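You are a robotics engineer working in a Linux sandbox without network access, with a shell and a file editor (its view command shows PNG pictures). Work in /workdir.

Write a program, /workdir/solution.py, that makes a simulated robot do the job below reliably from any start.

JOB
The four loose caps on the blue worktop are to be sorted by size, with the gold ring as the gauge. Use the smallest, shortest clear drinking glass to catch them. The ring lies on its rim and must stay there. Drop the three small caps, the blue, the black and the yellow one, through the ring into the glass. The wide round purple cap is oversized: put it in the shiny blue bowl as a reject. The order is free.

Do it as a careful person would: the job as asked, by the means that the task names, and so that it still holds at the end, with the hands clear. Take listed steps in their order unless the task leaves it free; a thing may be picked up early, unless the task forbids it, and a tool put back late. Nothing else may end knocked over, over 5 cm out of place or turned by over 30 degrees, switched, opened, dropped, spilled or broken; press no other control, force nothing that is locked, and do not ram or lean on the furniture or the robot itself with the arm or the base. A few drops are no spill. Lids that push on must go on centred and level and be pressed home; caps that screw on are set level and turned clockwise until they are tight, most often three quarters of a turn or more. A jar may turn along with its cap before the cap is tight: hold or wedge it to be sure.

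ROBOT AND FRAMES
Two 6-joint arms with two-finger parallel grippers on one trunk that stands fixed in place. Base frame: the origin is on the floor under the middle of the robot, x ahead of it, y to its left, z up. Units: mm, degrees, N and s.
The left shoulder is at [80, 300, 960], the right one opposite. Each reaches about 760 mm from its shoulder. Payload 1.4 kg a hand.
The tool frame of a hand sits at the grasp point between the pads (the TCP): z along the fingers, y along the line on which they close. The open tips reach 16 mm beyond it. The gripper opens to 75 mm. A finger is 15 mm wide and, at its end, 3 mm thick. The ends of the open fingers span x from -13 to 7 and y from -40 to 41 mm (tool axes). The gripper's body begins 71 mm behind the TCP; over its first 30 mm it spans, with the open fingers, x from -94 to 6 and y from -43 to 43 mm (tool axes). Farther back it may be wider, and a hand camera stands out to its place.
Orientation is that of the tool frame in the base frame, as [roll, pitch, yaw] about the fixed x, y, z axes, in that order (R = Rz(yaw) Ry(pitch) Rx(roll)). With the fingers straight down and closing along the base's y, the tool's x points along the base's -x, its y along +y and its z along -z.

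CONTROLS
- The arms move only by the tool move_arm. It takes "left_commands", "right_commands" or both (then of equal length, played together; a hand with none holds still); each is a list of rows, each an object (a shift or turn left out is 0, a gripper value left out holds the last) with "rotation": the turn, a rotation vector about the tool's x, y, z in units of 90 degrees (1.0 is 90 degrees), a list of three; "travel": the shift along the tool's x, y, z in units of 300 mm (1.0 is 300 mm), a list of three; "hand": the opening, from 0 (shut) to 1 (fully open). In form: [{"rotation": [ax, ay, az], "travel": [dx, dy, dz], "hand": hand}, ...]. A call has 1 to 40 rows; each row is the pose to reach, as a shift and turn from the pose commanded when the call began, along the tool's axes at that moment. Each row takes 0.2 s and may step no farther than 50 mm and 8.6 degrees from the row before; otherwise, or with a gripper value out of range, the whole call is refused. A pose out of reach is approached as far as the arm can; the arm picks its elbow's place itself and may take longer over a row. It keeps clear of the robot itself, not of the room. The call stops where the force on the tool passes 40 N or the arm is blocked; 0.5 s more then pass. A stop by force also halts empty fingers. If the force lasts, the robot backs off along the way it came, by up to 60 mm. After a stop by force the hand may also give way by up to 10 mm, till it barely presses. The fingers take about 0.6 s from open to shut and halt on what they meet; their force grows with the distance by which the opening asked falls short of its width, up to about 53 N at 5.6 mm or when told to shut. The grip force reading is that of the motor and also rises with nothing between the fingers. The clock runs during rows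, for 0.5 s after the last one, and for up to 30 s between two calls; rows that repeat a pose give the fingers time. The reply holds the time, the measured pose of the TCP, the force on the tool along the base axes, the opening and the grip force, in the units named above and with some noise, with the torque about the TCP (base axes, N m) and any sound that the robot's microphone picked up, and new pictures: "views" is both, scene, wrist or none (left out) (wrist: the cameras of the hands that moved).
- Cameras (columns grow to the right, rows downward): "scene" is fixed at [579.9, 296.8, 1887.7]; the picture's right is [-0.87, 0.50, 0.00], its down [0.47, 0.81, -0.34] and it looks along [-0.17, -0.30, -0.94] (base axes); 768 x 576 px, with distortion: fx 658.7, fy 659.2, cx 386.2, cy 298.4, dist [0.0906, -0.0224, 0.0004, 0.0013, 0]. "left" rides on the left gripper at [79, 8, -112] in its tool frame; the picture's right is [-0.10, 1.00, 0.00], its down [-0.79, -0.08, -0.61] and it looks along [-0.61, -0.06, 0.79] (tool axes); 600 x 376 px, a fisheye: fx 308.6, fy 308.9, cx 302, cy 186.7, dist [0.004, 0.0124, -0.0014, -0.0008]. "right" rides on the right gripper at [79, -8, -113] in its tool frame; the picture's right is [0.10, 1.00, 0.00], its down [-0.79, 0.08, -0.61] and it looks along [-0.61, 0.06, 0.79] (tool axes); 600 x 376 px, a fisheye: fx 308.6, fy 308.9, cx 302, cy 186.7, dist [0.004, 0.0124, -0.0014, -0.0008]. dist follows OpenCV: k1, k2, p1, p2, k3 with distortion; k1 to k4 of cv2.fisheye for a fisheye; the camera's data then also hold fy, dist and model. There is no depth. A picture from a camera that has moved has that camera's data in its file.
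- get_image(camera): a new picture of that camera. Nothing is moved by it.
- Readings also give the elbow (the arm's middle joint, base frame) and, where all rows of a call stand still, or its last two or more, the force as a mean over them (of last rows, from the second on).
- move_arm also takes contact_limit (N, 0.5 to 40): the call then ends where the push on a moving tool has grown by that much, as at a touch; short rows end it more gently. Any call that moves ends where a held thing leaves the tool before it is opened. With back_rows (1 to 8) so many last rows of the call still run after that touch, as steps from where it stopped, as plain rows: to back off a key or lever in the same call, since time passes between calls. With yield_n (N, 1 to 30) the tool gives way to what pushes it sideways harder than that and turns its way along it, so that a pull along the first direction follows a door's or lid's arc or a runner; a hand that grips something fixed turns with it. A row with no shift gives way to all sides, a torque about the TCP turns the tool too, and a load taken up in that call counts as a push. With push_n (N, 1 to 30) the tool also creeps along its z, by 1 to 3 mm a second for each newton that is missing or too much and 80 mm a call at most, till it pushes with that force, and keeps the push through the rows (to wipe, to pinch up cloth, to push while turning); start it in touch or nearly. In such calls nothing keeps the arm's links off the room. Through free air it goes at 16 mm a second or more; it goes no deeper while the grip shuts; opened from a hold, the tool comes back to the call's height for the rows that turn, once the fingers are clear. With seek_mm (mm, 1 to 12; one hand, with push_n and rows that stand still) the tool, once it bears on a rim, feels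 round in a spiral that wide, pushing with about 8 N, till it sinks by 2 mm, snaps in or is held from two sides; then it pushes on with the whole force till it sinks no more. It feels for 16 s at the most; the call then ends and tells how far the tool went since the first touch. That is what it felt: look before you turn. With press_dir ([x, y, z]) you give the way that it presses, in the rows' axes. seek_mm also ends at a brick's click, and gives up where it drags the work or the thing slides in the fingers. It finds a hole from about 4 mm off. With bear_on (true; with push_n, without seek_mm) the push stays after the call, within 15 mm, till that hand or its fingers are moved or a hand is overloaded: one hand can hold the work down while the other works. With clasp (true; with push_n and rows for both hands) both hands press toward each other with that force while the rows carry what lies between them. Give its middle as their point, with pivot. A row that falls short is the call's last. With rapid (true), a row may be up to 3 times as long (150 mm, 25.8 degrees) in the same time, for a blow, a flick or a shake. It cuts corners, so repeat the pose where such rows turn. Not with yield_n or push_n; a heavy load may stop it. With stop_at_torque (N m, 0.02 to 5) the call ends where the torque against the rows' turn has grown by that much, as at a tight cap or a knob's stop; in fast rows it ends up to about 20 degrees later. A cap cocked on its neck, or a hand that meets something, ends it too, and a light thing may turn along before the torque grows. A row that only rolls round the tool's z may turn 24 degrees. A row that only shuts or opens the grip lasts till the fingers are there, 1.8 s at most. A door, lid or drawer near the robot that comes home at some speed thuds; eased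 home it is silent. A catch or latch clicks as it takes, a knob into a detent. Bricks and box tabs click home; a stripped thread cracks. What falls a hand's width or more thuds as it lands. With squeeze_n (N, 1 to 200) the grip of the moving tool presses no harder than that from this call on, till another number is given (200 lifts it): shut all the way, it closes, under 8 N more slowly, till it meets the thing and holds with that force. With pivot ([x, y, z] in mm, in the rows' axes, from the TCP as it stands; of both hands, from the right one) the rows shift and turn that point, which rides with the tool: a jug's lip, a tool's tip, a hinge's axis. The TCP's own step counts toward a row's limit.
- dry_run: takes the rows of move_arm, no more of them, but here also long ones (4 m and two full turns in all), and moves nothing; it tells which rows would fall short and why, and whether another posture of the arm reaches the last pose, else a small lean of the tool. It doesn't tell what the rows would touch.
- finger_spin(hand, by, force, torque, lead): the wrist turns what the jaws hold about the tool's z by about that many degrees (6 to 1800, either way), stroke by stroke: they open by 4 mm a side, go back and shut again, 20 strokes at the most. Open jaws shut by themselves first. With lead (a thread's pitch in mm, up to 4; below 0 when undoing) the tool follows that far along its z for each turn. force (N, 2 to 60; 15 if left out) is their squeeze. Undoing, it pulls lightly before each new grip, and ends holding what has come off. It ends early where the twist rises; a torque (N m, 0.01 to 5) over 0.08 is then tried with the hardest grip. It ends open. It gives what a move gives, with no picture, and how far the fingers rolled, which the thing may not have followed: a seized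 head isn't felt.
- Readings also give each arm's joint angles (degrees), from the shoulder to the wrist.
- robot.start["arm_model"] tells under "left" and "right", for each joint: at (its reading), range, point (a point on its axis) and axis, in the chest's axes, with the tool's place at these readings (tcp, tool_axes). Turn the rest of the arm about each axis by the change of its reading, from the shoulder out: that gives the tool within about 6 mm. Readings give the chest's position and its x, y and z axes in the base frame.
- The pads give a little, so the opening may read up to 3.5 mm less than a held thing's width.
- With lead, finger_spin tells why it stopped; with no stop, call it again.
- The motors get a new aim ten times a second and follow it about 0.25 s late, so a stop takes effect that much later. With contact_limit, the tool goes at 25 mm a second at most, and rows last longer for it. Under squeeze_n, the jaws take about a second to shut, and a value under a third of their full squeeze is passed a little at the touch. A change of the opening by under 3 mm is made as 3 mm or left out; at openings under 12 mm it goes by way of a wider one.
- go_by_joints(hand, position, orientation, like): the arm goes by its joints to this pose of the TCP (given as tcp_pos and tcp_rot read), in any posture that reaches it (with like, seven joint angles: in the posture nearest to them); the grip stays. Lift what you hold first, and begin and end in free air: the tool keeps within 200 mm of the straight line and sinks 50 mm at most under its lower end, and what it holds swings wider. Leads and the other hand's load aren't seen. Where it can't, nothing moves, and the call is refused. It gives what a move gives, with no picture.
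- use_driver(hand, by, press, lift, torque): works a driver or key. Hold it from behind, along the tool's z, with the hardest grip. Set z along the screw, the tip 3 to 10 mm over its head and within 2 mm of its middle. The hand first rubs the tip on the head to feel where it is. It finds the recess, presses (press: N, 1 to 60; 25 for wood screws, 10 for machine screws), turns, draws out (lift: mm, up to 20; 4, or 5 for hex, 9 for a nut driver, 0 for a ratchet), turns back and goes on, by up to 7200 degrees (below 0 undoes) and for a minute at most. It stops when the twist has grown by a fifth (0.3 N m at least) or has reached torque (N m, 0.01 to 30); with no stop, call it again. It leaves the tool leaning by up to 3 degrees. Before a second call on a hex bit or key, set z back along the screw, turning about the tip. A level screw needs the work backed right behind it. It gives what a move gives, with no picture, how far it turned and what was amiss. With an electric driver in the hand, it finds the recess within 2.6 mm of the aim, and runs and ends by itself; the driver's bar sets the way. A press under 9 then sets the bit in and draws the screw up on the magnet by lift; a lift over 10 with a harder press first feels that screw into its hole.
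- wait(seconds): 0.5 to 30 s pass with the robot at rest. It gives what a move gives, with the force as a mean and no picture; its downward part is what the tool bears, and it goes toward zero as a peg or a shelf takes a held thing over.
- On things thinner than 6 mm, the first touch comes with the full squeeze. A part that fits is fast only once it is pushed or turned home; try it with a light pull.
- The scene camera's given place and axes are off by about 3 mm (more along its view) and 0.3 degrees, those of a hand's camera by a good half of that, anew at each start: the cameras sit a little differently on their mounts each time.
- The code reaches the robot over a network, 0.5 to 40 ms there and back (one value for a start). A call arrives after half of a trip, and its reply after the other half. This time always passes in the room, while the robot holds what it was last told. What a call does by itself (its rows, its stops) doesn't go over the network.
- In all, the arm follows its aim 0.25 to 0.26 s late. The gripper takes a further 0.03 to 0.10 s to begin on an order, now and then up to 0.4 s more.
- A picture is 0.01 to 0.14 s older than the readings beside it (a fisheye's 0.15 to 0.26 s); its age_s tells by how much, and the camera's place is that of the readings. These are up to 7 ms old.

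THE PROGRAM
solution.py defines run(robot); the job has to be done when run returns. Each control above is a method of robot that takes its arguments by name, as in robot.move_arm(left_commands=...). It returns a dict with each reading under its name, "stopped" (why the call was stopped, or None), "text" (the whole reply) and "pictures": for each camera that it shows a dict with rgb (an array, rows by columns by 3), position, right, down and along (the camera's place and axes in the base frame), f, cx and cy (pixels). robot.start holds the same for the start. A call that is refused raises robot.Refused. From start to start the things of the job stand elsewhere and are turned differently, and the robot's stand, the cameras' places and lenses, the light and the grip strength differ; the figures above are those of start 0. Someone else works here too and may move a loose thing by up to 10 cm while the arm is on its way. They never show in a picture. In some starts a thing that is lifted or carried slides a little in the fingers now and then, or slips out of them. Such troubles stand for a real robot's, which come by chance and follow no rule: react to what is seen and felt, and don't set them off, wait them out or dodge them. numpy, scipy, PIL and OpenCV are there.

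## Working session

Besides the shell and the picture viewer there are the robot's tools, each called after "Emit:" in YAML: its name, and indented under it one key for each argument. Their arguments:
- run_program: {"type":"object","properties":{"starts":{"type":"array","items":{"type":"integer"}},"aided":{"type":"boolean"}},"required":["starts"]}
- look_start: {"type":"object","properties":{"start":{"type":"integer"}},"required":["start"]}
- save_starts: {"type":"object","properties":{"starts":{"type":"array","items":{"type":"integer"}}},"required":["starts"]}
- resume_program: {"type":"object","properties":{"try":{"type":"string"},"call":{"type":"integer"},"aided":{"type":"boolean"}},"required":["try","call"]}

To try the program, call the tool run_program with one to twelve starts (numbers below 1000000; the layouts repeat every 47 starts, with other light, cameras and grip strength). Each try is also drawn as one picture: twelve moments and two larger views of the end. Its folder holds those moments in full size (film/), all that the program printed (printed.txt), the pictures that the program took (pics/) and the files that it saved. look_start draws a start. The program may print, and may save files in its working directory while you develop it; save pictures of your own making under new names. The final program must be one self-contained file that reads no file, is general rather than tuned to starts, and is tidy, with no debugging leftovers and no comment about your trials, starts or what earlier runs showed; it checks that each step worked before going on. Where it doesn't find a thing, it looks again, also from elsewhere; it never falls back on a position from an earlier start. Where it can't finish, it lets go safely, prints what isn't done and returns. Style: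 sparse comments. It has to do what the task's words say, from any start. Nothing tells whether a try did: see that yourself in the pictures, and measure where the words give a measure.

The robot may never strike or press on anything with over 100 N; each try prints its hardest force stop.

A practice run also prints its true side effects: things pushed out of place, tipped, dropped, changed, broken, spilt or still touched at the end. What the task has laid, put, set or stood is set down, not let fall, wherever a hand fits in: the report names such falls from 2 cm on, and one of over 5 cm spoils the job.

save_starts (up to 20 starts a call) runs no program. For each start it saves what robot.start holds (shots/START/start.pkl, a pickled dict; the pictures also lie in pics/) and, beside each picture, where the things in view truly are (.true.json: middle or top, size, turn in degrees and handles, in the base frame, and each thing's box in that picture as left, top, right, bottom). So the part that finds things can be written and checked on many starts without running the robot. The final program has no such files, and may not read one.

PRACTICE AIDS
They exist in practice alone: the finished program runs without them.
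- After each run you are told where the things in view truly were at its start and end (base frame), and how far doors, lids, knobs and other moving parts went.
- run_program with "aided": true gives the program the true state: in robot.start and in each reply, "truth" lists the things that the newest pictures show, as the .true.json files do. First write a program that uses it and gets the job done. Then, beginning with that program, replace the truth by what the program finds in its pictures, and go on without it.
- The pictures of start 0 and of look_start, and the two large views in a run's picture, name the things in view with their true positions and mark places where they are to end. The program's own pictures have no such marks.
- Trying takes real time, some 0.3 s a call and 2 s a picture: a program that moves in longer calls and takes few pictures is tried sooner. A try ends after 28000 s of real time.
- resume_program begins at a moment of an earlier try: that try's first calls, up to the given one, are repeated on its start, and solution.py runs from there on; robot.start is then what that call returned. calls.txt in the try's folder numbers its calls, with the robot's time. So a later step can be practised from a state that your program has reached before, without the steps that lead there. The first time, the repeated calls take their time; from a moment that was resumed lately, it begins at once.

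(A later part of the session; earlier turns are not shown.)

Emit:
run_program:
  starts: [10,11,13,14,15,16,17,19,20,22]
  aided: true

```text
start 10: the program ran to its end; ended at 187 s after 110 calls; force stops 0; side effects: none; picture: runs/013_start10/film.png
truly, at the start (base frame, mm): lid middle [590.0, -90.0, 923.0], turned -180.0 degrees; glass top [532.0, 28.0, 921.0], turned -121.0 degrees; lid middle [510.0, -100.0, 923.0], turned -180.0 degrees; lid middle [540.0, -170.0, 923.0], turned -180.0 degrees; lid middle [500.0, 140.0, 934.0], turned -180.0 degrees; breakfast bowl top [648.0, 196.0, 920.0], turned 155.0 degrees; jar ring middle [532.0, 28.0, 1012.0], turned -121.0 degrees; jar gripper middle [570.0, -402.0, 927.0], turned -120.0 degrees; tall tumbler middle [600.0, -300.0, 994.0], turned -180.0 degrees; cross screwdriver middle [500.0, -560.0, 929.0], turned -96.0 degrees; drinking glass middle [532.0, 28.0, 959.0], turned -121.0 degrees; cereal bowl middle [648.0, 196.0, 942.0], turned 155.0 degrees; blue leaflet middle [630.0, 478.0, 914.0], its own corners [[800.0, 541.0, 914.0], [460.0, 540.0, 914.0], [460.0, 416.0, 914.0], [800.0, 416.0, 914.0]], 100% lying open; narrow drawer middle [663.0, -411.0, 764.0], slid to 0.0 (shut 0.0, open 354.0); stapler arm middle [686.0, 475.0, 957.0], turned to -0.0 degrees (shut 0.0, open 6.0); snack box middle [730.0, -292.0, 934.0], turned 180.0 degrees
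truly, at the end (base frame, mm): lid middle [531.0, 41.0, 955.0], turned -172.0 degrees; glass top [532.0, 28.0, 921.0], turned -121.0 degrees; lid middle [534.0, 18.0, 948.0], turned -169.0 degrees; lid middle [649.0, 195.0, 940.0], turned -170.0 degrees; breakfast bowl top [648.0, 196.0, 920.0], turned 155.0 degrees; jar ring middle [532.0, 28.0, 1012.0], turned -121.0 degrees; tall tumbler middle [600.0, -300.0, 994.0], turned -180.0 degrees; jar gripper middle [570.0, -402.0, 927.0], turned -120.0 degrees; cross screwdriver middle [500.0, -560.0, 929.0], turned -96.0 degrees; blue leaflet middle [630.0, 478.0, 914.0], its own corners [[800.0, 541.0, 914.0], [460.0, 540.0, 914.0], [460.0, 416.0, 914.0], [800.0, 416.0, 914.0]], 100% lying open; cereal bowl middle [648.0, 196.0, 942.0], turned 155.0 degrees; drinking glass middle [532.0, 28.0, 959.0], turned -121.0 degrees; air fryer heat dial middle [686.0, -444.0, 1189.0], turned to 0.0 degrees (shut 0.0, open 270.0); stapler arm middle [686.0, 475.0, 957.0], turned to -0.0 degrees (shut 0.0, open 6.0); air fryer timer dial middle [686.0, -512.0, 1189.0], turned to 0.0 degrees (shut 0.0, open 270.0)
truly, parts that move: narrow drawer slides from 0 (shut) to 354 (open) mm: 0 at the start, 0 to 0 on the way, 0 at the end; stapler arm turns from 0 (shut) to 6 (open) degrees: -0 at the start, -0 to -0 on the way, -0 at the end; coffee maker pod lid turns from 0 (shut) to 95 (open) degrees: -0 at the start, -0 to -0 on the way, -0 at the end; air fryer heat dial turns from 0 (shut) to 270 (open) degrees: 0 at the start, 0 to 0 on the way, 0 at the end; wide drawer slides from 0 (shut) to 354 (open) mm: 0 at the start, 0 to 0 on the way, 0 at the end; coffee maker filter lid turns from 0 (shut) to 95 (open) degrees: -0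 at the start, -0 to -0 on the way, -0 at the end; air fryer timer dial turns from 0 (shut) to 270 (open) degrees: 0 at the start, 0 to 0 on the way, 0 at the end
All four caps are sorted.

start 11: the program ran to its end; ended at 214 s after 140 calls; force stops 0; side effects: none; picture: runs/013_start11/film.png
truly, at the start (base frame, mm): lid middle [640.0, -140.0, 923.0], turned -180.0 degrees; glass top [612.0, -56.0, 921.0], turned -56.0 degrees; lid middle [560.0, -150.0, 923.0], turned -180.0 degrees; lid middle [590.0, -220.0, 923.0], turned -180.0 degrees; lid middle [550.0, 90.0, 934.0], turned -180.0 degrees; breakfast bowl top [644.0, 256.0, 920.0], turned -179.0 degrees; jar ring middle [612.0, -56.0, 1012.0], turned -56.0 degrees; cereal bowl middle [644.0, 256.0, 942.0], turned -179.0 degrees; jar gripper middle [620.0, -452.0, 927.0], turned -120.0 degrees; tall tumbler middle [650.0, -350.0, 994.0], turned -180.0 degrees; blue leaflet middle [680.0, 428.0, 914.0], its own corners [[850.0, 491.0, 914.0], [510.0, 490.0, 914.0], [510.0, 366.0, 914.0], [850.0, 366.0, 914.0]], 100% lying open; drinking glass middle [612.0, -56.0, 959.0], turned -56.0 degrees; cross screwdriver middle [550.0, -610.0, 929.0], turned -96.0 degrees; stapler arm middle [736.0, 425.0, 957.0], turned to -0.0 degrees (shut 0.0, open 6.0); narrow drawer middle [713.0, -461.0, 764.0], slid to 0.0 (shut 0.0, open 354.0); snack box middle [780.0, -342.0, 934.0], turned 180.0 degrees
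truly, at the end (base frame, mm): lid middle [606.0, -69.0, 955.0], turned 152.0 degrees; glass top [612.0, -56.0, 921.0], turned -56.0 degrees; lid middle [618.0, -50.0, 948.0], turned -174.0 degrees; lid middle [646.0, 256.0, 940.0], turned -161.0 degrees; breakfast bowl top [644.0, 256.0, 920.0], turned -179.0 degrees; jar ring middle [612.0, -56.0, 1012.0], turned -56.0 degrees; tall tumbler middle [650.0, -350.0, 994.0], turned -180.0 degrees; jar gripper middle [620.0, -452.0, 927.0], turned -120.0 degrees; cereal bowl middle [644.0, 256.0, 942.0], turned -179.0 degrees; cross screwdriver middle [550.0, -610.0, 929.0], turned -96.0 degrees; blue leaflet middle [680.0, 428.0, 914.0], its own corners [[850.0, 491.0, 914.0], [510.0, 490.0, 914.0], [510.0, 366.0, 914.0], [850.0, 366.0, 914.0]], 100% lying open; drinking glass middle [612.0, -56.0, 959.0], turned -56.0 degrees
truly, parts that move: stapler arm turns from 0 (shut) to 6 (open) degrees: -0 at the start, -0 to -0 on the way, -0 at the end; narrow drawer slides from 0 (shut) to 354 (open) mm: 0 at the start, 0 to 0 on the way, 0 at the end; wide drawer slides from 0 (shut) to 354 (open) mm: 0 at the start, 0 to 0 on the way, 0 at the end; coffee maker filter lid turns from 0 (shut) to 95 (open) degrees: -0 at the start, -0 to -0 on the way, -0 at the end; air fryer heat dial turns from 0 (shut) to 270 (open) degrees: 0 at the start, 0 to 0 on the way, 0 at the end; air fryer basket slides from 0 (shut) to 180 (open) mm: 0 at the start, 0 to 0 on the way, 0 at the end; coffee maker pod lid turns from 0 (shut) to 95 (open) degrees: -0 at the start, -0 to -0 on the way, -0 at the end
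All four caps are sorted.

start 13: the program ran to its end; ended at 208 s after 134 calls; force stops 0; side effects: none; picture: runs/013_start13/film.png
truly, at the start (base frame, mm): lid middle [640.0, -140.0, 923.0], turned -180.0 degrees; glass top [524.0, -25.0, 921.0], turned -148.0 degrees; lid middle [560.0, -150.0, 923.0], turned -180.0 degrees; lid middle [590.0, -220.0, 923.0], turned -180.0 degrees; lid middle [550.0, 90.0, 934.0], turned -180.0 degrees; breakfast bowl top [698.0, 120.0, 920.0], turned 88.0 degrees; jar ring middle [524.0, -25.0, 1012.0], turned -148.0 degrees; jar gripper middle [620.0, -452.0, 927.0], turned -120.0 degrees; tall tumbler middle [650.0, -350.0, 994.0], turned -180.0 degrees; drinking glass middle [524.0, -25.0, 959.0], turned -148.0 degrees; blue leaflet middle [680.0, 428.0, 914.0], its own corners [[850.0, 491.0, 914.0], [510.0, 490.0, 914.0], [510.0, 366.0, 914.0], [850.0, 366.0, 914.0]], 100% lying open; cross screwdriver middle [550.0, -610.0, 929.0], turned -96.0 degrees; cereal bowl middle [698.0, 120.0, 942.0], turned 88.0 degrees; stapler arm middle [736.0, 425.0, 957.0], turned to -0.0 degrees (shut 0.0, open 6.0); narrow drawer middle [713.0, -461.0, 764.0], slid to 0.0 (shut 0.0, open 354.0); snack box middle [780.0, -342.0, 934.0], turned 180.0 degrees
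truly, at the end (base frame, mm): lid middle [515.0, -19.0, 955.0], turned -99.0 degrees; glass top [524.0, -25.0, 921.0], turned -148.0 degrees; lid middle [537.0, -25.0, 948.0], turned -178.0 degrees; lid middle [524.0, -26.0, 930.0], turned -158.0 degrees; lid middle [699.0, 121.0, 940.0], turned -171.0 degrees; breakfast bowl top [698.0, 120.0, 920.0], turned 88.0 degrees; jar ring middle [524.0, -25.0, 1012.0], turned -148.0 degrees; tall tumbler middle [650.0, -350.0, 994.0], turned -180.0 degrees; jar gripper middle [620.0, -452.0, 927.0], turned -120.0 degrees; cross screwdriver middle [550.0, -610.0, 929.0], turned -96.0 degrees; drinking glass middle [524.0, -25.0, 959.0], turned -148.0 degrees; blue leaflet middle [680.0, 428.0, 914.0], its own corners [[850.0, 491.0, 914.0], [510.0, 490.0, 914.0], [510.0, 366.0, 914.0], [850.0, 366.0, 914.0]], 100% lying open
truly, parts that move: stapler arm turns from 0 (shut) to 6 (open) degrees: -0 at the start, -0 to -0 on the way, -0 at the end; narrow drawer slides from 0 (shut) to 354 (open) mm: 0 at the start, 0 to 0 on the way, 0 at the end; wide drawer slides from 0 (shut) to 354 (open) mm: 0 at the start, 0 to 0 on the way, 0 at the end; coffee maker pod lid turns from 0 (shut) to 95 (open) degrees: -0 at the start, -0 to -0 on the way, -0 at the end; coffee maker filter lid turns from 0 (shut) to 95 (open) degrees: -0 at the start, -0 to -0 on the way, -0 at the end; air fryer heat dial turns from 0 (shut) to 270 (open) degrees: 0 at the start, 0 to 0 on the way, 0 at the end
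All four caps are sorted.

start 14: the program ran to its end; ended at 206 s after 129 calls; force stops 0; side effects: none; picture: runs/013_start14/film.png
truly, at the start (base frame, mm): lid middle [640.0, -140.0, 923.0], turned -180.0 degrees; glass top [596.0, -59.0, 921.0], turned 49.0 degrees; lid middle [560.0, -150.0, 923.0], turned -180.0 degrees; lid middle [590.0, -220.0, 923.0], turned -180.0 degrees; lid middle [550.0, 90.0, 934.0], turned -180.0 degrees; breakfast bowl top [700.0, 139.0, 920.0], turned -177.0 degrees; jar ring middle [596.0, -59.0, 1012.0], turned 49.0 degrees; jar gripper middle [620.0, -452.0, 927.0], turned -120.0 degrees; tall tumbler middle [650.0, -350.0, 994.0], turned -180.0 degrees; blue leaflet middle [680.0, 428.0, 914.0], its own corners [[850.0, 491.0, 914.0], [510.0, 490.0, 914.0], [510.0, 366.0, 914.0], [850.0, 366.0, 914.0]], 100% lying open; drinking glass middle [596.0, -59.0, 959.0], turned 49.0 degrees; cross screwdriver middle [550.0, -610.0, 929.0], turned -96.0 degrees; cereal bowl middle [700.0, 139.0, 942.0], turned -177.0 degrees; stapler arm middle [736.0, 425.0, 957.0], turned to -0.0 degrees (shut 0.0, open 6.0); narrow drawer middle [713.0, -461.0, 764.0], slid to 0.0 (shut 0.0, open 354.0); snack box middle [780.0, -342.0, 934.0], turned 180.0 degrees
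truly, at the end (base frame, mm): lid middle [587.0, -46.0, 954.0], turned -146.0 degrees; glass top [596.0, -59.0, 921.0], turned 49.0 degrees; lid middle [602.0, -64.0, 948.0], turned -173.0 degrees; lid middle [592.0, -62.0, 930.0], turned -161.0 degrees; lid middle [702.0, 141.0, 940.0], turned -167.0 degrees; breakfast bowl top [700.0, 139.0, 920.0], turned -177.0 degrees; jar ring middle [596.0, -59.0, 1012.0], turned 49.0 degrees; tall tumbler middle [650.0, -350.0, 994.0], turned -180.0 degrees; jar gripper middle [620.0, -452.0, 927.0], turned -120.0 degrees; cross screwdriver middle [550.0, -610.0, 929.0], turned -96.0 degrees; drinking glass middle [596.0, -59.0, 959.0], turned 49.0 degrees; blue leaflet middle [680.0, 428.0, 914.0], its own corners [[850.0, 491.0, 914.0], [510.0, 490.0, 914.0], [510.0, 366.0, 914.0], [850.0, 366.0, 914.0]], 100% lying open
truly, parts that move: stapler arm turns from 0 (shut) to 6 (open) degrees: -0 at the start, -0 to -0 on the way, -0 at the end; narrow drawer slides from 0 (shut) to 354 (open) mm: 0 at the start, 0 to 0 on the way, 0 at the end; wide drawer slides from 0 (shut) to 354 (open) mm: 0 at the start, 0 to 0 on the way, 0 at the end; air fryer heat dial turns from 0 (shut) to 270 (open) degrees: 0 at the start, 0 to 0 on the way, 0 at the end; coffee maker pod lid turns from 0 (shut) to 95 (open) degrees: -0 at the start, -0 to -0 on the way, -0 at the end; coffee maker filter lid turns from 0 (shut) to 95 (open) degrees: -0 at the start, -0 to -0 on the way, -0 at the end
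All four caps are sorted.

start 15: the program ran to its end; ended at 198 s after 119 calls; force stops 0; side effects: none; picture: runs/013_start15/film.png
truly, at the start (base frame, mm): lid middle [590.0, -190.0, 923.0], turned -180.0 degrees; glass top [529.0, -72.0, 921.0], turned -156.0 degrees; lid middle [510.0, -200.0, 923.0], turned -180.0 degrees; lid middle [540.0, -270.0, 923.0], turned -180.0 degrees; lid middle [500.0, 40.0, 934.0], turned -180.0 degrees; breakfast bowl top [651.0, 110.0, 920.0], turned -179.0 degrees; jar ring middle [529.0, -72.0, 1012.0], turned -156.0 degrees; tall tumbler middle [600.0, -400.0, 994.0], turned -180.0 degrees; drinking glass middle [529.0, -72.0, 959.0], turned -156.0 degrees; jar gripper middle [570.0, -502.0, 927.0], turned -120.0 degrees; blue leaflet middle [630.0, 378.0, 914.0], its own corners [[800.0, 441.0, 914.0], [460.0, 440.0, 914.0], [460.0, 316.0, 914.0], [800.0, 316.0, 914.0]], 100% lying open; stapler arm middle [686.0, 375.0, 957.0], turned to -0.0 degrees (shut 0.0, open 6.0); cereal bowl middle [651.0, 110.0, 942.0], turned -179.0 degrees; cross screwdriver middle [500.0, -660.0, 929.0], turned -96.0 degrees; wide drawer middle [661.0, -119.0, 761.0], slid to 0.0 (shut 0.0, open 354.0); stapler middle [700.0, 375.0, 935.0], turned -90.0 degrees
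truly, at the end (base frame, mm): lid middle [515.0, -77.0, 954.0], turned 113.0 degrees; glass top [529.0, -72.0, 921.0], turned -156.0 degrees; lid middle [536.0, -69.0, 948.0], turned -169.0 degrees; lid middle [529.0, -71.0, 930.0], turned -157.0 degrees; lid middle [649.0, 111.0, 940.0], turned -168.0 degrees; breakfast bowl top [651.0, 110.0, 920.0], turned -179.0 degrees; jar ring middle [529.0, -72.0, 1012.0], turned -156.0 degrees; tall tumbler middle [600.0, -400.0, 994.0], turned -180.0 degrees; jar gripper middle [570.0, -502.0, 927.0], turned -120.0 degrees; drinking glass middle [529.0, -72.0, 959.0], turned -156.0 degrees; blue leaflet middle [630.0, 378.0, 914.0], its own corners [[800.0, 441.0, 914.0], [460.0, 440.0, 914.0], [460.0, 316.0, 914.0], [800.0, 316.0, 914.0]], 100% lying open; stapler arm middle [686.0, 375.0, 957.0], turned to -0.0 degrees (shut 0.0, open 6.0); cross screwdriver middle [500.0, -660.0, 929.0], turned -96.0 degrees; cereal bowl middle [651.0, 110.0, 942.0], turned -179.0 degrees; stapler middle [700.0, 375.0, 935.0], turned -90.0 degrees
truly, parts that move: stapler arm turns from 0 (shut) to 6 (open) degrees: -0 at the start, -0 to -0 on the way, -0 at the end; wide drawer slides from 0 (shut) to 354 (open) mm: 0 at the start, 0 to 0 on the way, 0 at the end; narrow drawer slides from 0 (shut) to 354 (open) mm: 0 at the start, 0 to 0 on the way, 0 at the end; coffee maker pod lid turns from 0 (shut) to 95 (open) degrees: -0 at the start, -0 to -0 on the way, -0 at the end; air fryer heat dial turns from 0 (shut) to 270 (open) degrees: 0 at the start, 0 to 0 on the way, 0 at the end; coffee maker filter lid turns from 0 (shut) to 95 (open) degrees: -0 at the start, -0 to -0 on the way, -0 at the end
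All four caps are sorted.

start 16: the program ran to its end; ended at 189 s after 113 calls; force stops 0; side effects: none; picture: runs/013_start16/film.png
truly, at the start (base frame, mm): lid middle [640.0, -190.0, 923.0], turned -180.0 degrees; glass top [522.0, -72.0, 921.0], turned 163.0 degrees; lid middle [560.0, -200.0, 923.0], turned -180.0 degrees; lid middle [590.0, -270.0, 923.0], turned -180.0 degrees; lid middle [550.0, 40.0, 934.0], turned -180.0 degrees; breakfast bowl top [569.0, 199.0, 920.0], turned 65.0 degrees; jar ring middle [522.0, -72.0, 1012.0], turned 163.0 degrees; cereal bowl middle [569.0, 199.0, 942.0], turned 65.0 degrees; drinking glass middle [522.0, -72.0, 959.0], turned 163.0 degrees; tall tumbler middle [650.0, -400.0, 994.0], turned -180.0 degrees; blue leaflet middle [680.0, 378.0, 914.0], its own corners [[850.0, 441.0, 914.0], [510.0, 440.0, 914.0], [510.0, 316.0, 914.0], [850.0, 316.0, 914.0]], 100% lying open; jar gripper middle [620.0, -502.0, 927.0], turned -120.0 degrees; stapler arm middle [736.0, 375.0, 957.0], turned to -0.0 degrees (shut 0.0, open 6.0); stapler middle [750.0, 375.0, 935.0], turned -90.0 degrees; cross screwdriver middle [550.0, -660.0, 929.0], turned -96.0 degrees; wide drawer middle [711.0, -119.0, 761.0], slid to 0.0 (shut 0.0, open 354.0)
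truly, at the end (base frame, mm): lid middle [535.0, -73.0, 957.0], turned -132.0 degrees; glass top [522.0, -72.0, 921.0], turned 163.0 degrees; lid middle [518.0, -70.0, 948.0], turned -163.0 degrees; lid middle [521.0, -70.0, 930.0], turned -157.0 degrees; lid middle [568.0, 202.0, 940.0], turned -164.0 degrees; breakfast bowl top [569.0, 199.0, 920.0], turned 65.0 degrees; jar ring middle [522.0, -72.0, 1012.0], turned 163.0 degrees; cereal bowl middle [569.0, 199.0, 942.0], turned 65.0 degrees; drinking glass middle [522.0, -72.0, 959.0], turned 163.0 degrees; tall tumbler middle [650.0, -400.0, 994.0], turned -180.0 degrees; jar gripper middle [620.0, -502.0, 927.0], turned -120.0 degrees; blue leaflet middle [680.0, 378.0, 914.0], its own corners [[850.0, 441.0, 914.0], [510.0, 440.0, 914.0], [510.0, 316.0, 914.0], [850.0, 316.0, 914.0]], 100% lying open; cross screwdriver middle [550.0, -660.0, 929.0], turned -96.0 degrees
truly, parts that move: stapler arm turns from 0 (shut) to 6 (open) degrees: -0 at the start, -0 to -0 on the way, -0 at the end; wide drawer slides from 0 (shut) to 354 (open) mm: 0 at the start, 0 to 0 on the way, 0 at the end; narrow drawer slides from 0 (shut) to 354 (open) mm: 0 at the start, 0 to 0 on the way, 0 at the end; air fryer heat dial turns from 0 (shut) to 270 (open) degrees: 0 at the start, 0 to 0 on the way, 0 at the end; coffee maker filter lid turns from 0 (shut) to 95 (open) degrees: -0 at the start, -0 to -0 on the way, -0 at the end; coffee maker pod lid turns from 0 (shut) to 95 (open) degrees: -0 at the start, -0 to -0 on the way, -0 at the end
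All four caps are sorted.

start 17: the program ran to its end; ended at 198 s after 124 calls; force stops 0; side effects: none; picture: runs/013_start17/film.png
truly, at the start (base frame, mm): lid middle [690.0, -140.0, 923.0], turned -180.0 degrees; glass top [570.0, -20.0, 921.0], turned 172.0 degrees; lid middle [610.0, -150.0, 923.0], turned -180.0 degrees; lid middle [640.0, -220.0, 923.0], turned -180.0 degrees; lid middle [600.0, 90.0, 934.0], turned -180.0 degrees; breakfast bowl top [655.0, 264.0, 920.0], turned 125.0 degrees; jar ring middle [571.0, -20.0, 1012.0], turned 172.0 degrees; cereal bowl middle [655.0, 264.0, 942.0], turned 125.0 degrees; jar gripper middle [670.0, -452.0, 927.0], turned -120.0 degrees; tall tumbler middle [700.0, -350.0, 994.0], turned -180.0 degrees; drinking glass middle [570.0, -20.0, 959.0], turned 172.0 degrees; blue leaflet middle [730.0, 428.0, 914.0], its own corners [[900.0, 491.0, 914.0], [560.0, 490.0, 914.0], [560.0, 366.0, 914.0], [900.0, 366.0, 914.0]], 100% lying open; cross screwdriver middle [600.0, -610.0, 929.0], turned -96.0 degrees; stapler arm middle [786.0, 425.0, 957.0], turned to -0.0 degrees (shut 0.0, open 6.0); narrow drawer middle [763.0, -461.0, 764.0], slid to 0.0 (shut 0.0, open 354.0); snack box middle [830.0, -342.0, 934.0], turned 180.0 degrees
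truly, at the end (base frame, mm): lid middle [584.0, -19.0, 957.0], turned -135.0 degrees; glass top [570.0, -20.0, 921.0], turned 172.0 degrees; lid middle [566.0, -19.0, 948.0], turned -166.0 degrees; lid middle [564.0, -21.0, 930.0], turned -156.0 degrees; lid middle [653.0, 263.0, 940.0], turned -162.0 degrees; breakfast bowl top [655.0, 264.0, 920.0], turned 125.0 degrees; jar ring middle [571.0, -20.0, 1012.0], turned 172.0 degrees; cereal bowl middle [655.0, 264.0, 942.0], turned 125.0 degrees; tall tumbler middle [700.0, -350.0, 994.0], turned -180.0 degrees; drinking glass middle [570.0, -20.0, 959.0], turned 172.0 degrees; jar gripper middle [670.0, -452.0, 927.0], turned -120.0 degrees; cross screwdriver middle [600.0, -610.0, 929.0], turned -96.0 degrees
truly, parts that move: stapler arm turns from 0 (shut) to 6 (open) degrees: -0 at the start, -0 to -0 on the way, -0 at the end; narrow drawer slides from 0 (shut) to 354 (open) mm: 0 at the start, 0 to 0 on the way, 0 at the end; wide drawer slides from 0 (shut) to 354 (open) mm: 0 at the start, 0 to 0 on the way, 0 at the end; coffee maker pod lid turns from 0 (shut) to 95 (open) degrees: -0 at the start, -0 to -0 on the way, -0 at the end; air fryer heat dial turns from 0 (shut) to 270 (open) degrees: 0 at the start, 0 to 0 on the way, 0 at the end; coffee maker filter lid turns from 0 (shut) to 95 (open) degrees: -0 at the start, -0 to -0 on the way, -0 at the end
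All four caps are sorted.

start 19: the program ran to its end; ended at 201 s after 125 calls; force stops 0; side effects: none; picture: runs/013_start19/film.png
truly, at the start (base frame, mm): lid middle [640.0, -140.0, 923.0], turned -180.0 degrees; glass top [637.0, -58.0, 921.0], turned -146.0 degrees; lid middle [560.0, -150.0, 923.0], turned -180.0 degrees; lid middle [590.0, -220.0, 923.0], turned -180.0 degrees; lid middle [550.0, 90.0, 934.0], turned -180.0 degrees; breakfast bowl top [706.0, 143.0, 920.0], turned -31.0 degrees; jar ring middle [637.0, -58.0, 1012.0], turned -146.0 degrees; jar gripper middle [620.0, -452.0, 927.0], turned -120.0 degrees; tall tumbler middle [650.0, -350.0, 994.0], turned -180.0 degrees; blue leaflet middle [680.0, 428.0, 914.0], its own corners [[850.0, 491.0, 914.0], [510.0, 490.0, 914.0], [510.0, 366.0, 914.0], [850.0, 366.0, 914.0]], 100% lying open; cross screwdriver middle [550.0, -610.0, 929.0], turned -96.0 degrees; drinking glass middle [637.0, -58.0, 959.0], turned -146.0 degrees; cereal bowl middle [706.0, 143.0, 942.0], turned -31.0 degrees; stapler arm middle [736.0, 425.0, 957.0], turned to -0.0 degrees (shut 0.0, open 6.0); narrow drawer middle [713.0, -461.0, 764.0], slid to 0.0 (shut 0.0, open 354.0); snack box middle [780.0, -342.0, 934.0], turned 180.0 degrees
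truly, at the end (base frame, mm): lid middle [627.0, -66.0, 957.0], turned 140.0 degrees; glass top [637.0, -58.0, 921.0], turned -146.0 degrees; lid middle [640.0, -56.0, 948.0], turned -175.0 degrees; lid middle [641.0, -56.0, 930.0], turned -165.0 degrees; lid middle [706.0, 147.0, 940.0], turned -168.0 degrees; breakfast bowl top [706.0, 143.0, 920.0], turned -31.0 degrees; jar ring middle [637.0, -58.0, 1012.0], turned -146.0 degrees; tall tumbler middle [650.0, -350.0, 994.0], turned -180.0 degrees; jar gripper middle [620.0, -452.0, 927.0], turned -120.0 degrees; cross screwdriver middle [550.0, -610.0, 929.0], turned -96.0 degrees; blue leaflet middle [680.0, 428.0, 914.0], its own corners [[850.0, 491.0, 914.0], [510.0, 490.0, 914.0], [510.0, 366.0, 914.0], [850.0, 366.0, 914.0]], 100% lying open
truly, parts that move: stapler arm turns from 0 (shut) to 6 (open) degrees: -0 at the start, -0 to -0 on the way, -0 at the end; narrow drawer slides from 0 (shut) to 354 (open) mm: 0 at the start, 0 to 0 on the way, 0 at the end; wide drawer slides from 0 (shut) to 354 (open) mm: 0 at the start, 0 to 0 on the way, 0 at the end; air fryer heat dial turns from 0 (shut) to 270 (open) degrees: 0 at the start, 0 to 0 on the way, 0 at the end; coffee maker pod lid turns from 0 (shut) to 95 (open) degrees: -0 at the start, -0 to -0 on the way, -0 at the end; coffee maker filter lid turns from 0 (shut) to 95 (open) degrees: -0 at the start, -0 to -0 on the way, -0 at the end
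All four caps are sorted.

start 20: the program ran to its end; ended at 189 s after 118 calls; force stops 0; side effects: none; picture: runs/013_start20/film.png
truly, at the start (base frame, mm): lid middle [640.0, -90.0, 923.0], turned -180.0 degrees; glass top [646.0, 4.0, 921.0], turned 176.0 degrees; lid middle [560.0, -100.0, 923.0], turned -180.0 degrees; lid middle [590.0, -170.0, 923.0], turned -180.0 degrees; lid middle [550.0, 140.0, 934.0], turned -180.0 degrees; breakfast bowl top [599.0, 298.0, 920.0], turned 2.0 degrees; jar ring middle [646.0, 4.0, 1012.0], turned 176.0 degrees; cereal bowl middle [599.0, 298.0, 942.0], turned 2.0 degrees; jar gripper middle [620.0, -402.0, 927.0], turned -120.0 degrees; tall tumbler middle [650.0, -300.0, 994.0], turned -180.0 degrees; cross screwdriver middle [550.0, -560.0, 929.0], turned -96.0 degrees; blue leaflet middle [680.0, 478.0, 914.0], its own corners [[850.0, 541.0, 914.0], [510.0, 540.0, 914.0], [510.0, 416.0, 914.0], [850.0, 416.0, 914.0]], 100% lying open; narrow drawer middle [713.0, -411.0, 764.0], slid to 0.0 (shut 0.0, open 354.0); snack box middle [780.0, -292.0, 934.0], turned 180.0 degrees; stapler arm middle [736.0, 475.0, 957.0], turned to -0.0 degrees (shut 0.0, open 6.0); drinking glass middle [646.0, 4.0, 959.0], turned 176.0 degrees
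truly, at the end (base frame, mm): lid middle [634.0, -5.0, 955.0], turned 123.0 degrees; glass top [646.0, 4.0, 921.0], turned 176.0 degrees; lid middle [655.0, 10.0, 948.0], turned -176.0 degrees; lid middle [645.0, 2.0, 930.0], turned -166.0 degrees; lid middle [600.0, 298.0, 940.0], turned -161.0 degrees; breakfast bowl top [599.0, 298.0, 920.0], turned 2.0 degrees; jar ring middle [646.0, 4.0, 1012.0], turned 176.0 degrees; cereal bowl middle [599.0, 298.0, 942.0], turned 2.0 degrees; jar gripper middle [620.0, -402.0, 927.0], turned -120.0 degrees; cross screwdriver middle [550.0, -560.0, 929.0], turned -96.0 degrees; tall tumbler middle [650.0, -300.0, 994.0], turned -180.0 degrees; blue leaflet middle [680.0, 478.0, 914.0], its own corners [[850.0, 541.0, 914.0], [510.0, 540.0, 914.0], [510.0, 416.0, 914.0], [850.0, 416.0, 914.0]], 100% lying open
truly, parts that move: narrow drawer slides from 0 (shut) to 354 (open) mm: 0 at the start, 0 to 0 on the way, 0 at the end; stapler arm turns from 0 (shut) to 6 (open) degrees: -0 at the start, -0 to -0 on the way, -0 at the end; wide drawer slides from 0 (shut) to 354 (open) mm: 0 at the start, 0 to 0 on the way, 0 at the end; coffee maker pod lid turns from 0 (shut) to 95 (open) degrees: -0 at the start, -0 to -0 on the way, -0 at the end; coffee maker filter lid turns from 0 (shut) to 95 (open) degrees: -0 at the start, -0 to -0 on the way, -0 at the end; air fryer heat dial turns from 0 (shut) to 270 (open) degrees: 0 at the start, 0 to 0 on the way, 0 at the end
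All four caps are sorted.

start 22: the program ran to its end; ended at 208 s after 131 calls; force stops 0; side effects: none; picture: runs/013_start22/film.png
truly, at the start (base frame, mm): lid middle [640.0, -140.0, 923.0], turned -180.0 degrees; glass top [583.0, -56.0, 921.0], turned 98.0 degrees; lid middle [560.0, -150.0, 923.0], turned -180.0 degrees; lid middle [590.0, -220.0, 923.0], turned -180.0 degrees; lid middle [550.0, 90.0, 934.0], turned -180.0 degrees; breakfast bowl top [688.0, 156.0, 920.0], turned -175.0 degrees; jar ring middle [583.0, -56.0, 1012.0], turned 98.0 degrees; jar gripper middle [620.0, -452.0, 927.0], turned -120.0 degrees; tall tumbler middle [650.0, -350.0, 994.0], turned -180.0 degrees; blue leaflet middle [680.0, 428.0, 914.0], its own corners [[850.0, 491.0, 914.0], [510.0, 490.0, 914.0], [510.0, 366.0, 914.0], [850.0, 366.0, 914.0]], 100% lying open; drinking glass middle [583.0, -56.0, 959.0], turned 98.0 degrees; cereal bowl middle [688.0, 156.0, 942.0], turned -175.0 degrees; cross screwdriver middle [550.0, -610.0, 929.0], turned -96.0 degrees; stapler arm middle [736.0, 425.0, 957.0], turned to -0.0 degrees (shut 0.0, open 6.0); narrow drawer middle [713.0, -461.0, 764.0], slid to 0.0 (shut 0.0, open 354.0); snack box middle [780.0, -342.0, 934.0], turned 180.0 degrees
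truly, at the end (base frame, mm): lid middle [595.0, -62.0, 954.0], turned -118.0 degrees; glass top [583.0, -56.0, 921.0], turned 98.0 degrees; lid middle [575.0, -53.0, 948.0], turned -170.0 degrees; lid middle [688.0, 158.0, 940.0], turned -167.0 degrees; breakfast bowl top [688.0, 156.0, 920.0], turned -175.0 degrees; jar ring middle [583.0, -56.0, 1012.0], turned 98.0 degrees; tall tumbler middle [650.0, -350.0, 994.0], turned -180.0 degrees; jar gripper middle [620.0, -452.0, 927.0], turned -120.0 degrees; cross screwdriver middle [550.0, -610.0, 929.0], turned -96.0 degrees; drinking glass middle [583.0, -56.0, 959.0], turned 98.0 degrees; blue leaflet middle [680.0, 428.0, 914.0], its own corners [[850.0, 491.0, 914.0], [510.0, 490.0, 914.0], [510.0, 366.0, 914.0], [850.0, 366.0, 914.0]], 100% lying open
truly, parts that move: stapler arm turns from 0 (shut) to 6 (open) degrees: -0 at the start, -0 to -0 on the way, -0 at the end; narrow drawer slides from 0 (shut) to 354 (open) mm: 0 at the start, 0 to 0 on the way, 0 at the end; wide drawer slides from 0 (shut) to 354 (open) mm: 0 at the start, 0 to 0 on the way, 0 at the end; coffee maker pod lid turns from 0 (shut) to 95 (open) degrees: -0 at the start, -0 to -0 on the way, -0 at the end; coffee maker filter lid turns from 0 (shut) to 95 (open) degrees: -0 at the start, -0 to -0 on the way, -0 at the end; air fryer heat dial turns from 0 (shut) to 270 (open) degrees: 0 at the start, 0 to 0 on the way, 0 at the end
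All four caps are sorted.
```

```bash
cd /workdir && python3 summ.py 013; grep -c TRUE runs/013*/log.txt
```

```text
013_start11 p16 held blue [1.5 0.6 3.4] s0.63
013_start17 p21w bowl moved [-3.  2.  0.]  s0.90
013_start19 p22 held purple [ 0.1 -0.  -4.8] s0.30
013_start20 p15w ring moved [2. 3. 0.]  s0.84; p21w bowl moved [-3.  1.  0.]  s0.83
fit black [0.86 0.9 0.92] | fit blue [0.99 1.  1. ] | fit bowl [0.7 0.73 0.88] | fit purple [0.99 1.  1. ] | fit ring [0.79 0.89 0.96] | fit yellow [0.97 0.99 1. ] | held black [0.45 0.57 0.66] | held blue [0.25 0.47 0.65] | held purple [0.3 0.71 0.89] | held yellow [0.38 0.5 0.61] | inside black [0.76 1.1 1.4 ] | inside blue [0.31 0.68 1.18] | inside purple [0.87 1.11 1.54] | inside yellow [0.8 0.86 0.93] | n [ 164. 577. 1110.] | scene black [0.9 0.97 1. ] | scene blue [1. 1. 1.] | scene bowl [0.78 0.88 0.94] | scene purple [0.96 0.99 1. ] | scene ring [0.85 0.99 1. ] | scene yellow [0.93 1.  1. ] | settle xy [0.1 0.7 2.42] | settle z [-3.6 -0.1 5. ] | wrist black [0.94 0.96 0.97] | wrist blue [1. 1. 1.] | wrist bowl [0.83 0.93 0.97] | wrist purple [1. 1. 1.] | wrist ring [0.75 0.9 0.98] | wrist yellow [0.99 1.  1. ]
runs/013_start10/log.txt:21
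runs/013_start11/log.txt:21
runs/013_start13/log.txt:21
runs/013_start14/log.txt:21
runs/013_start15/log.txt:21
runs/013_start16/log.txt:21
runs/013_start17/log.txt:21
runs/013_start19/log.txt:21
runs/013_start20/log.txt:22
runs/013_start22/log.txt:21
```

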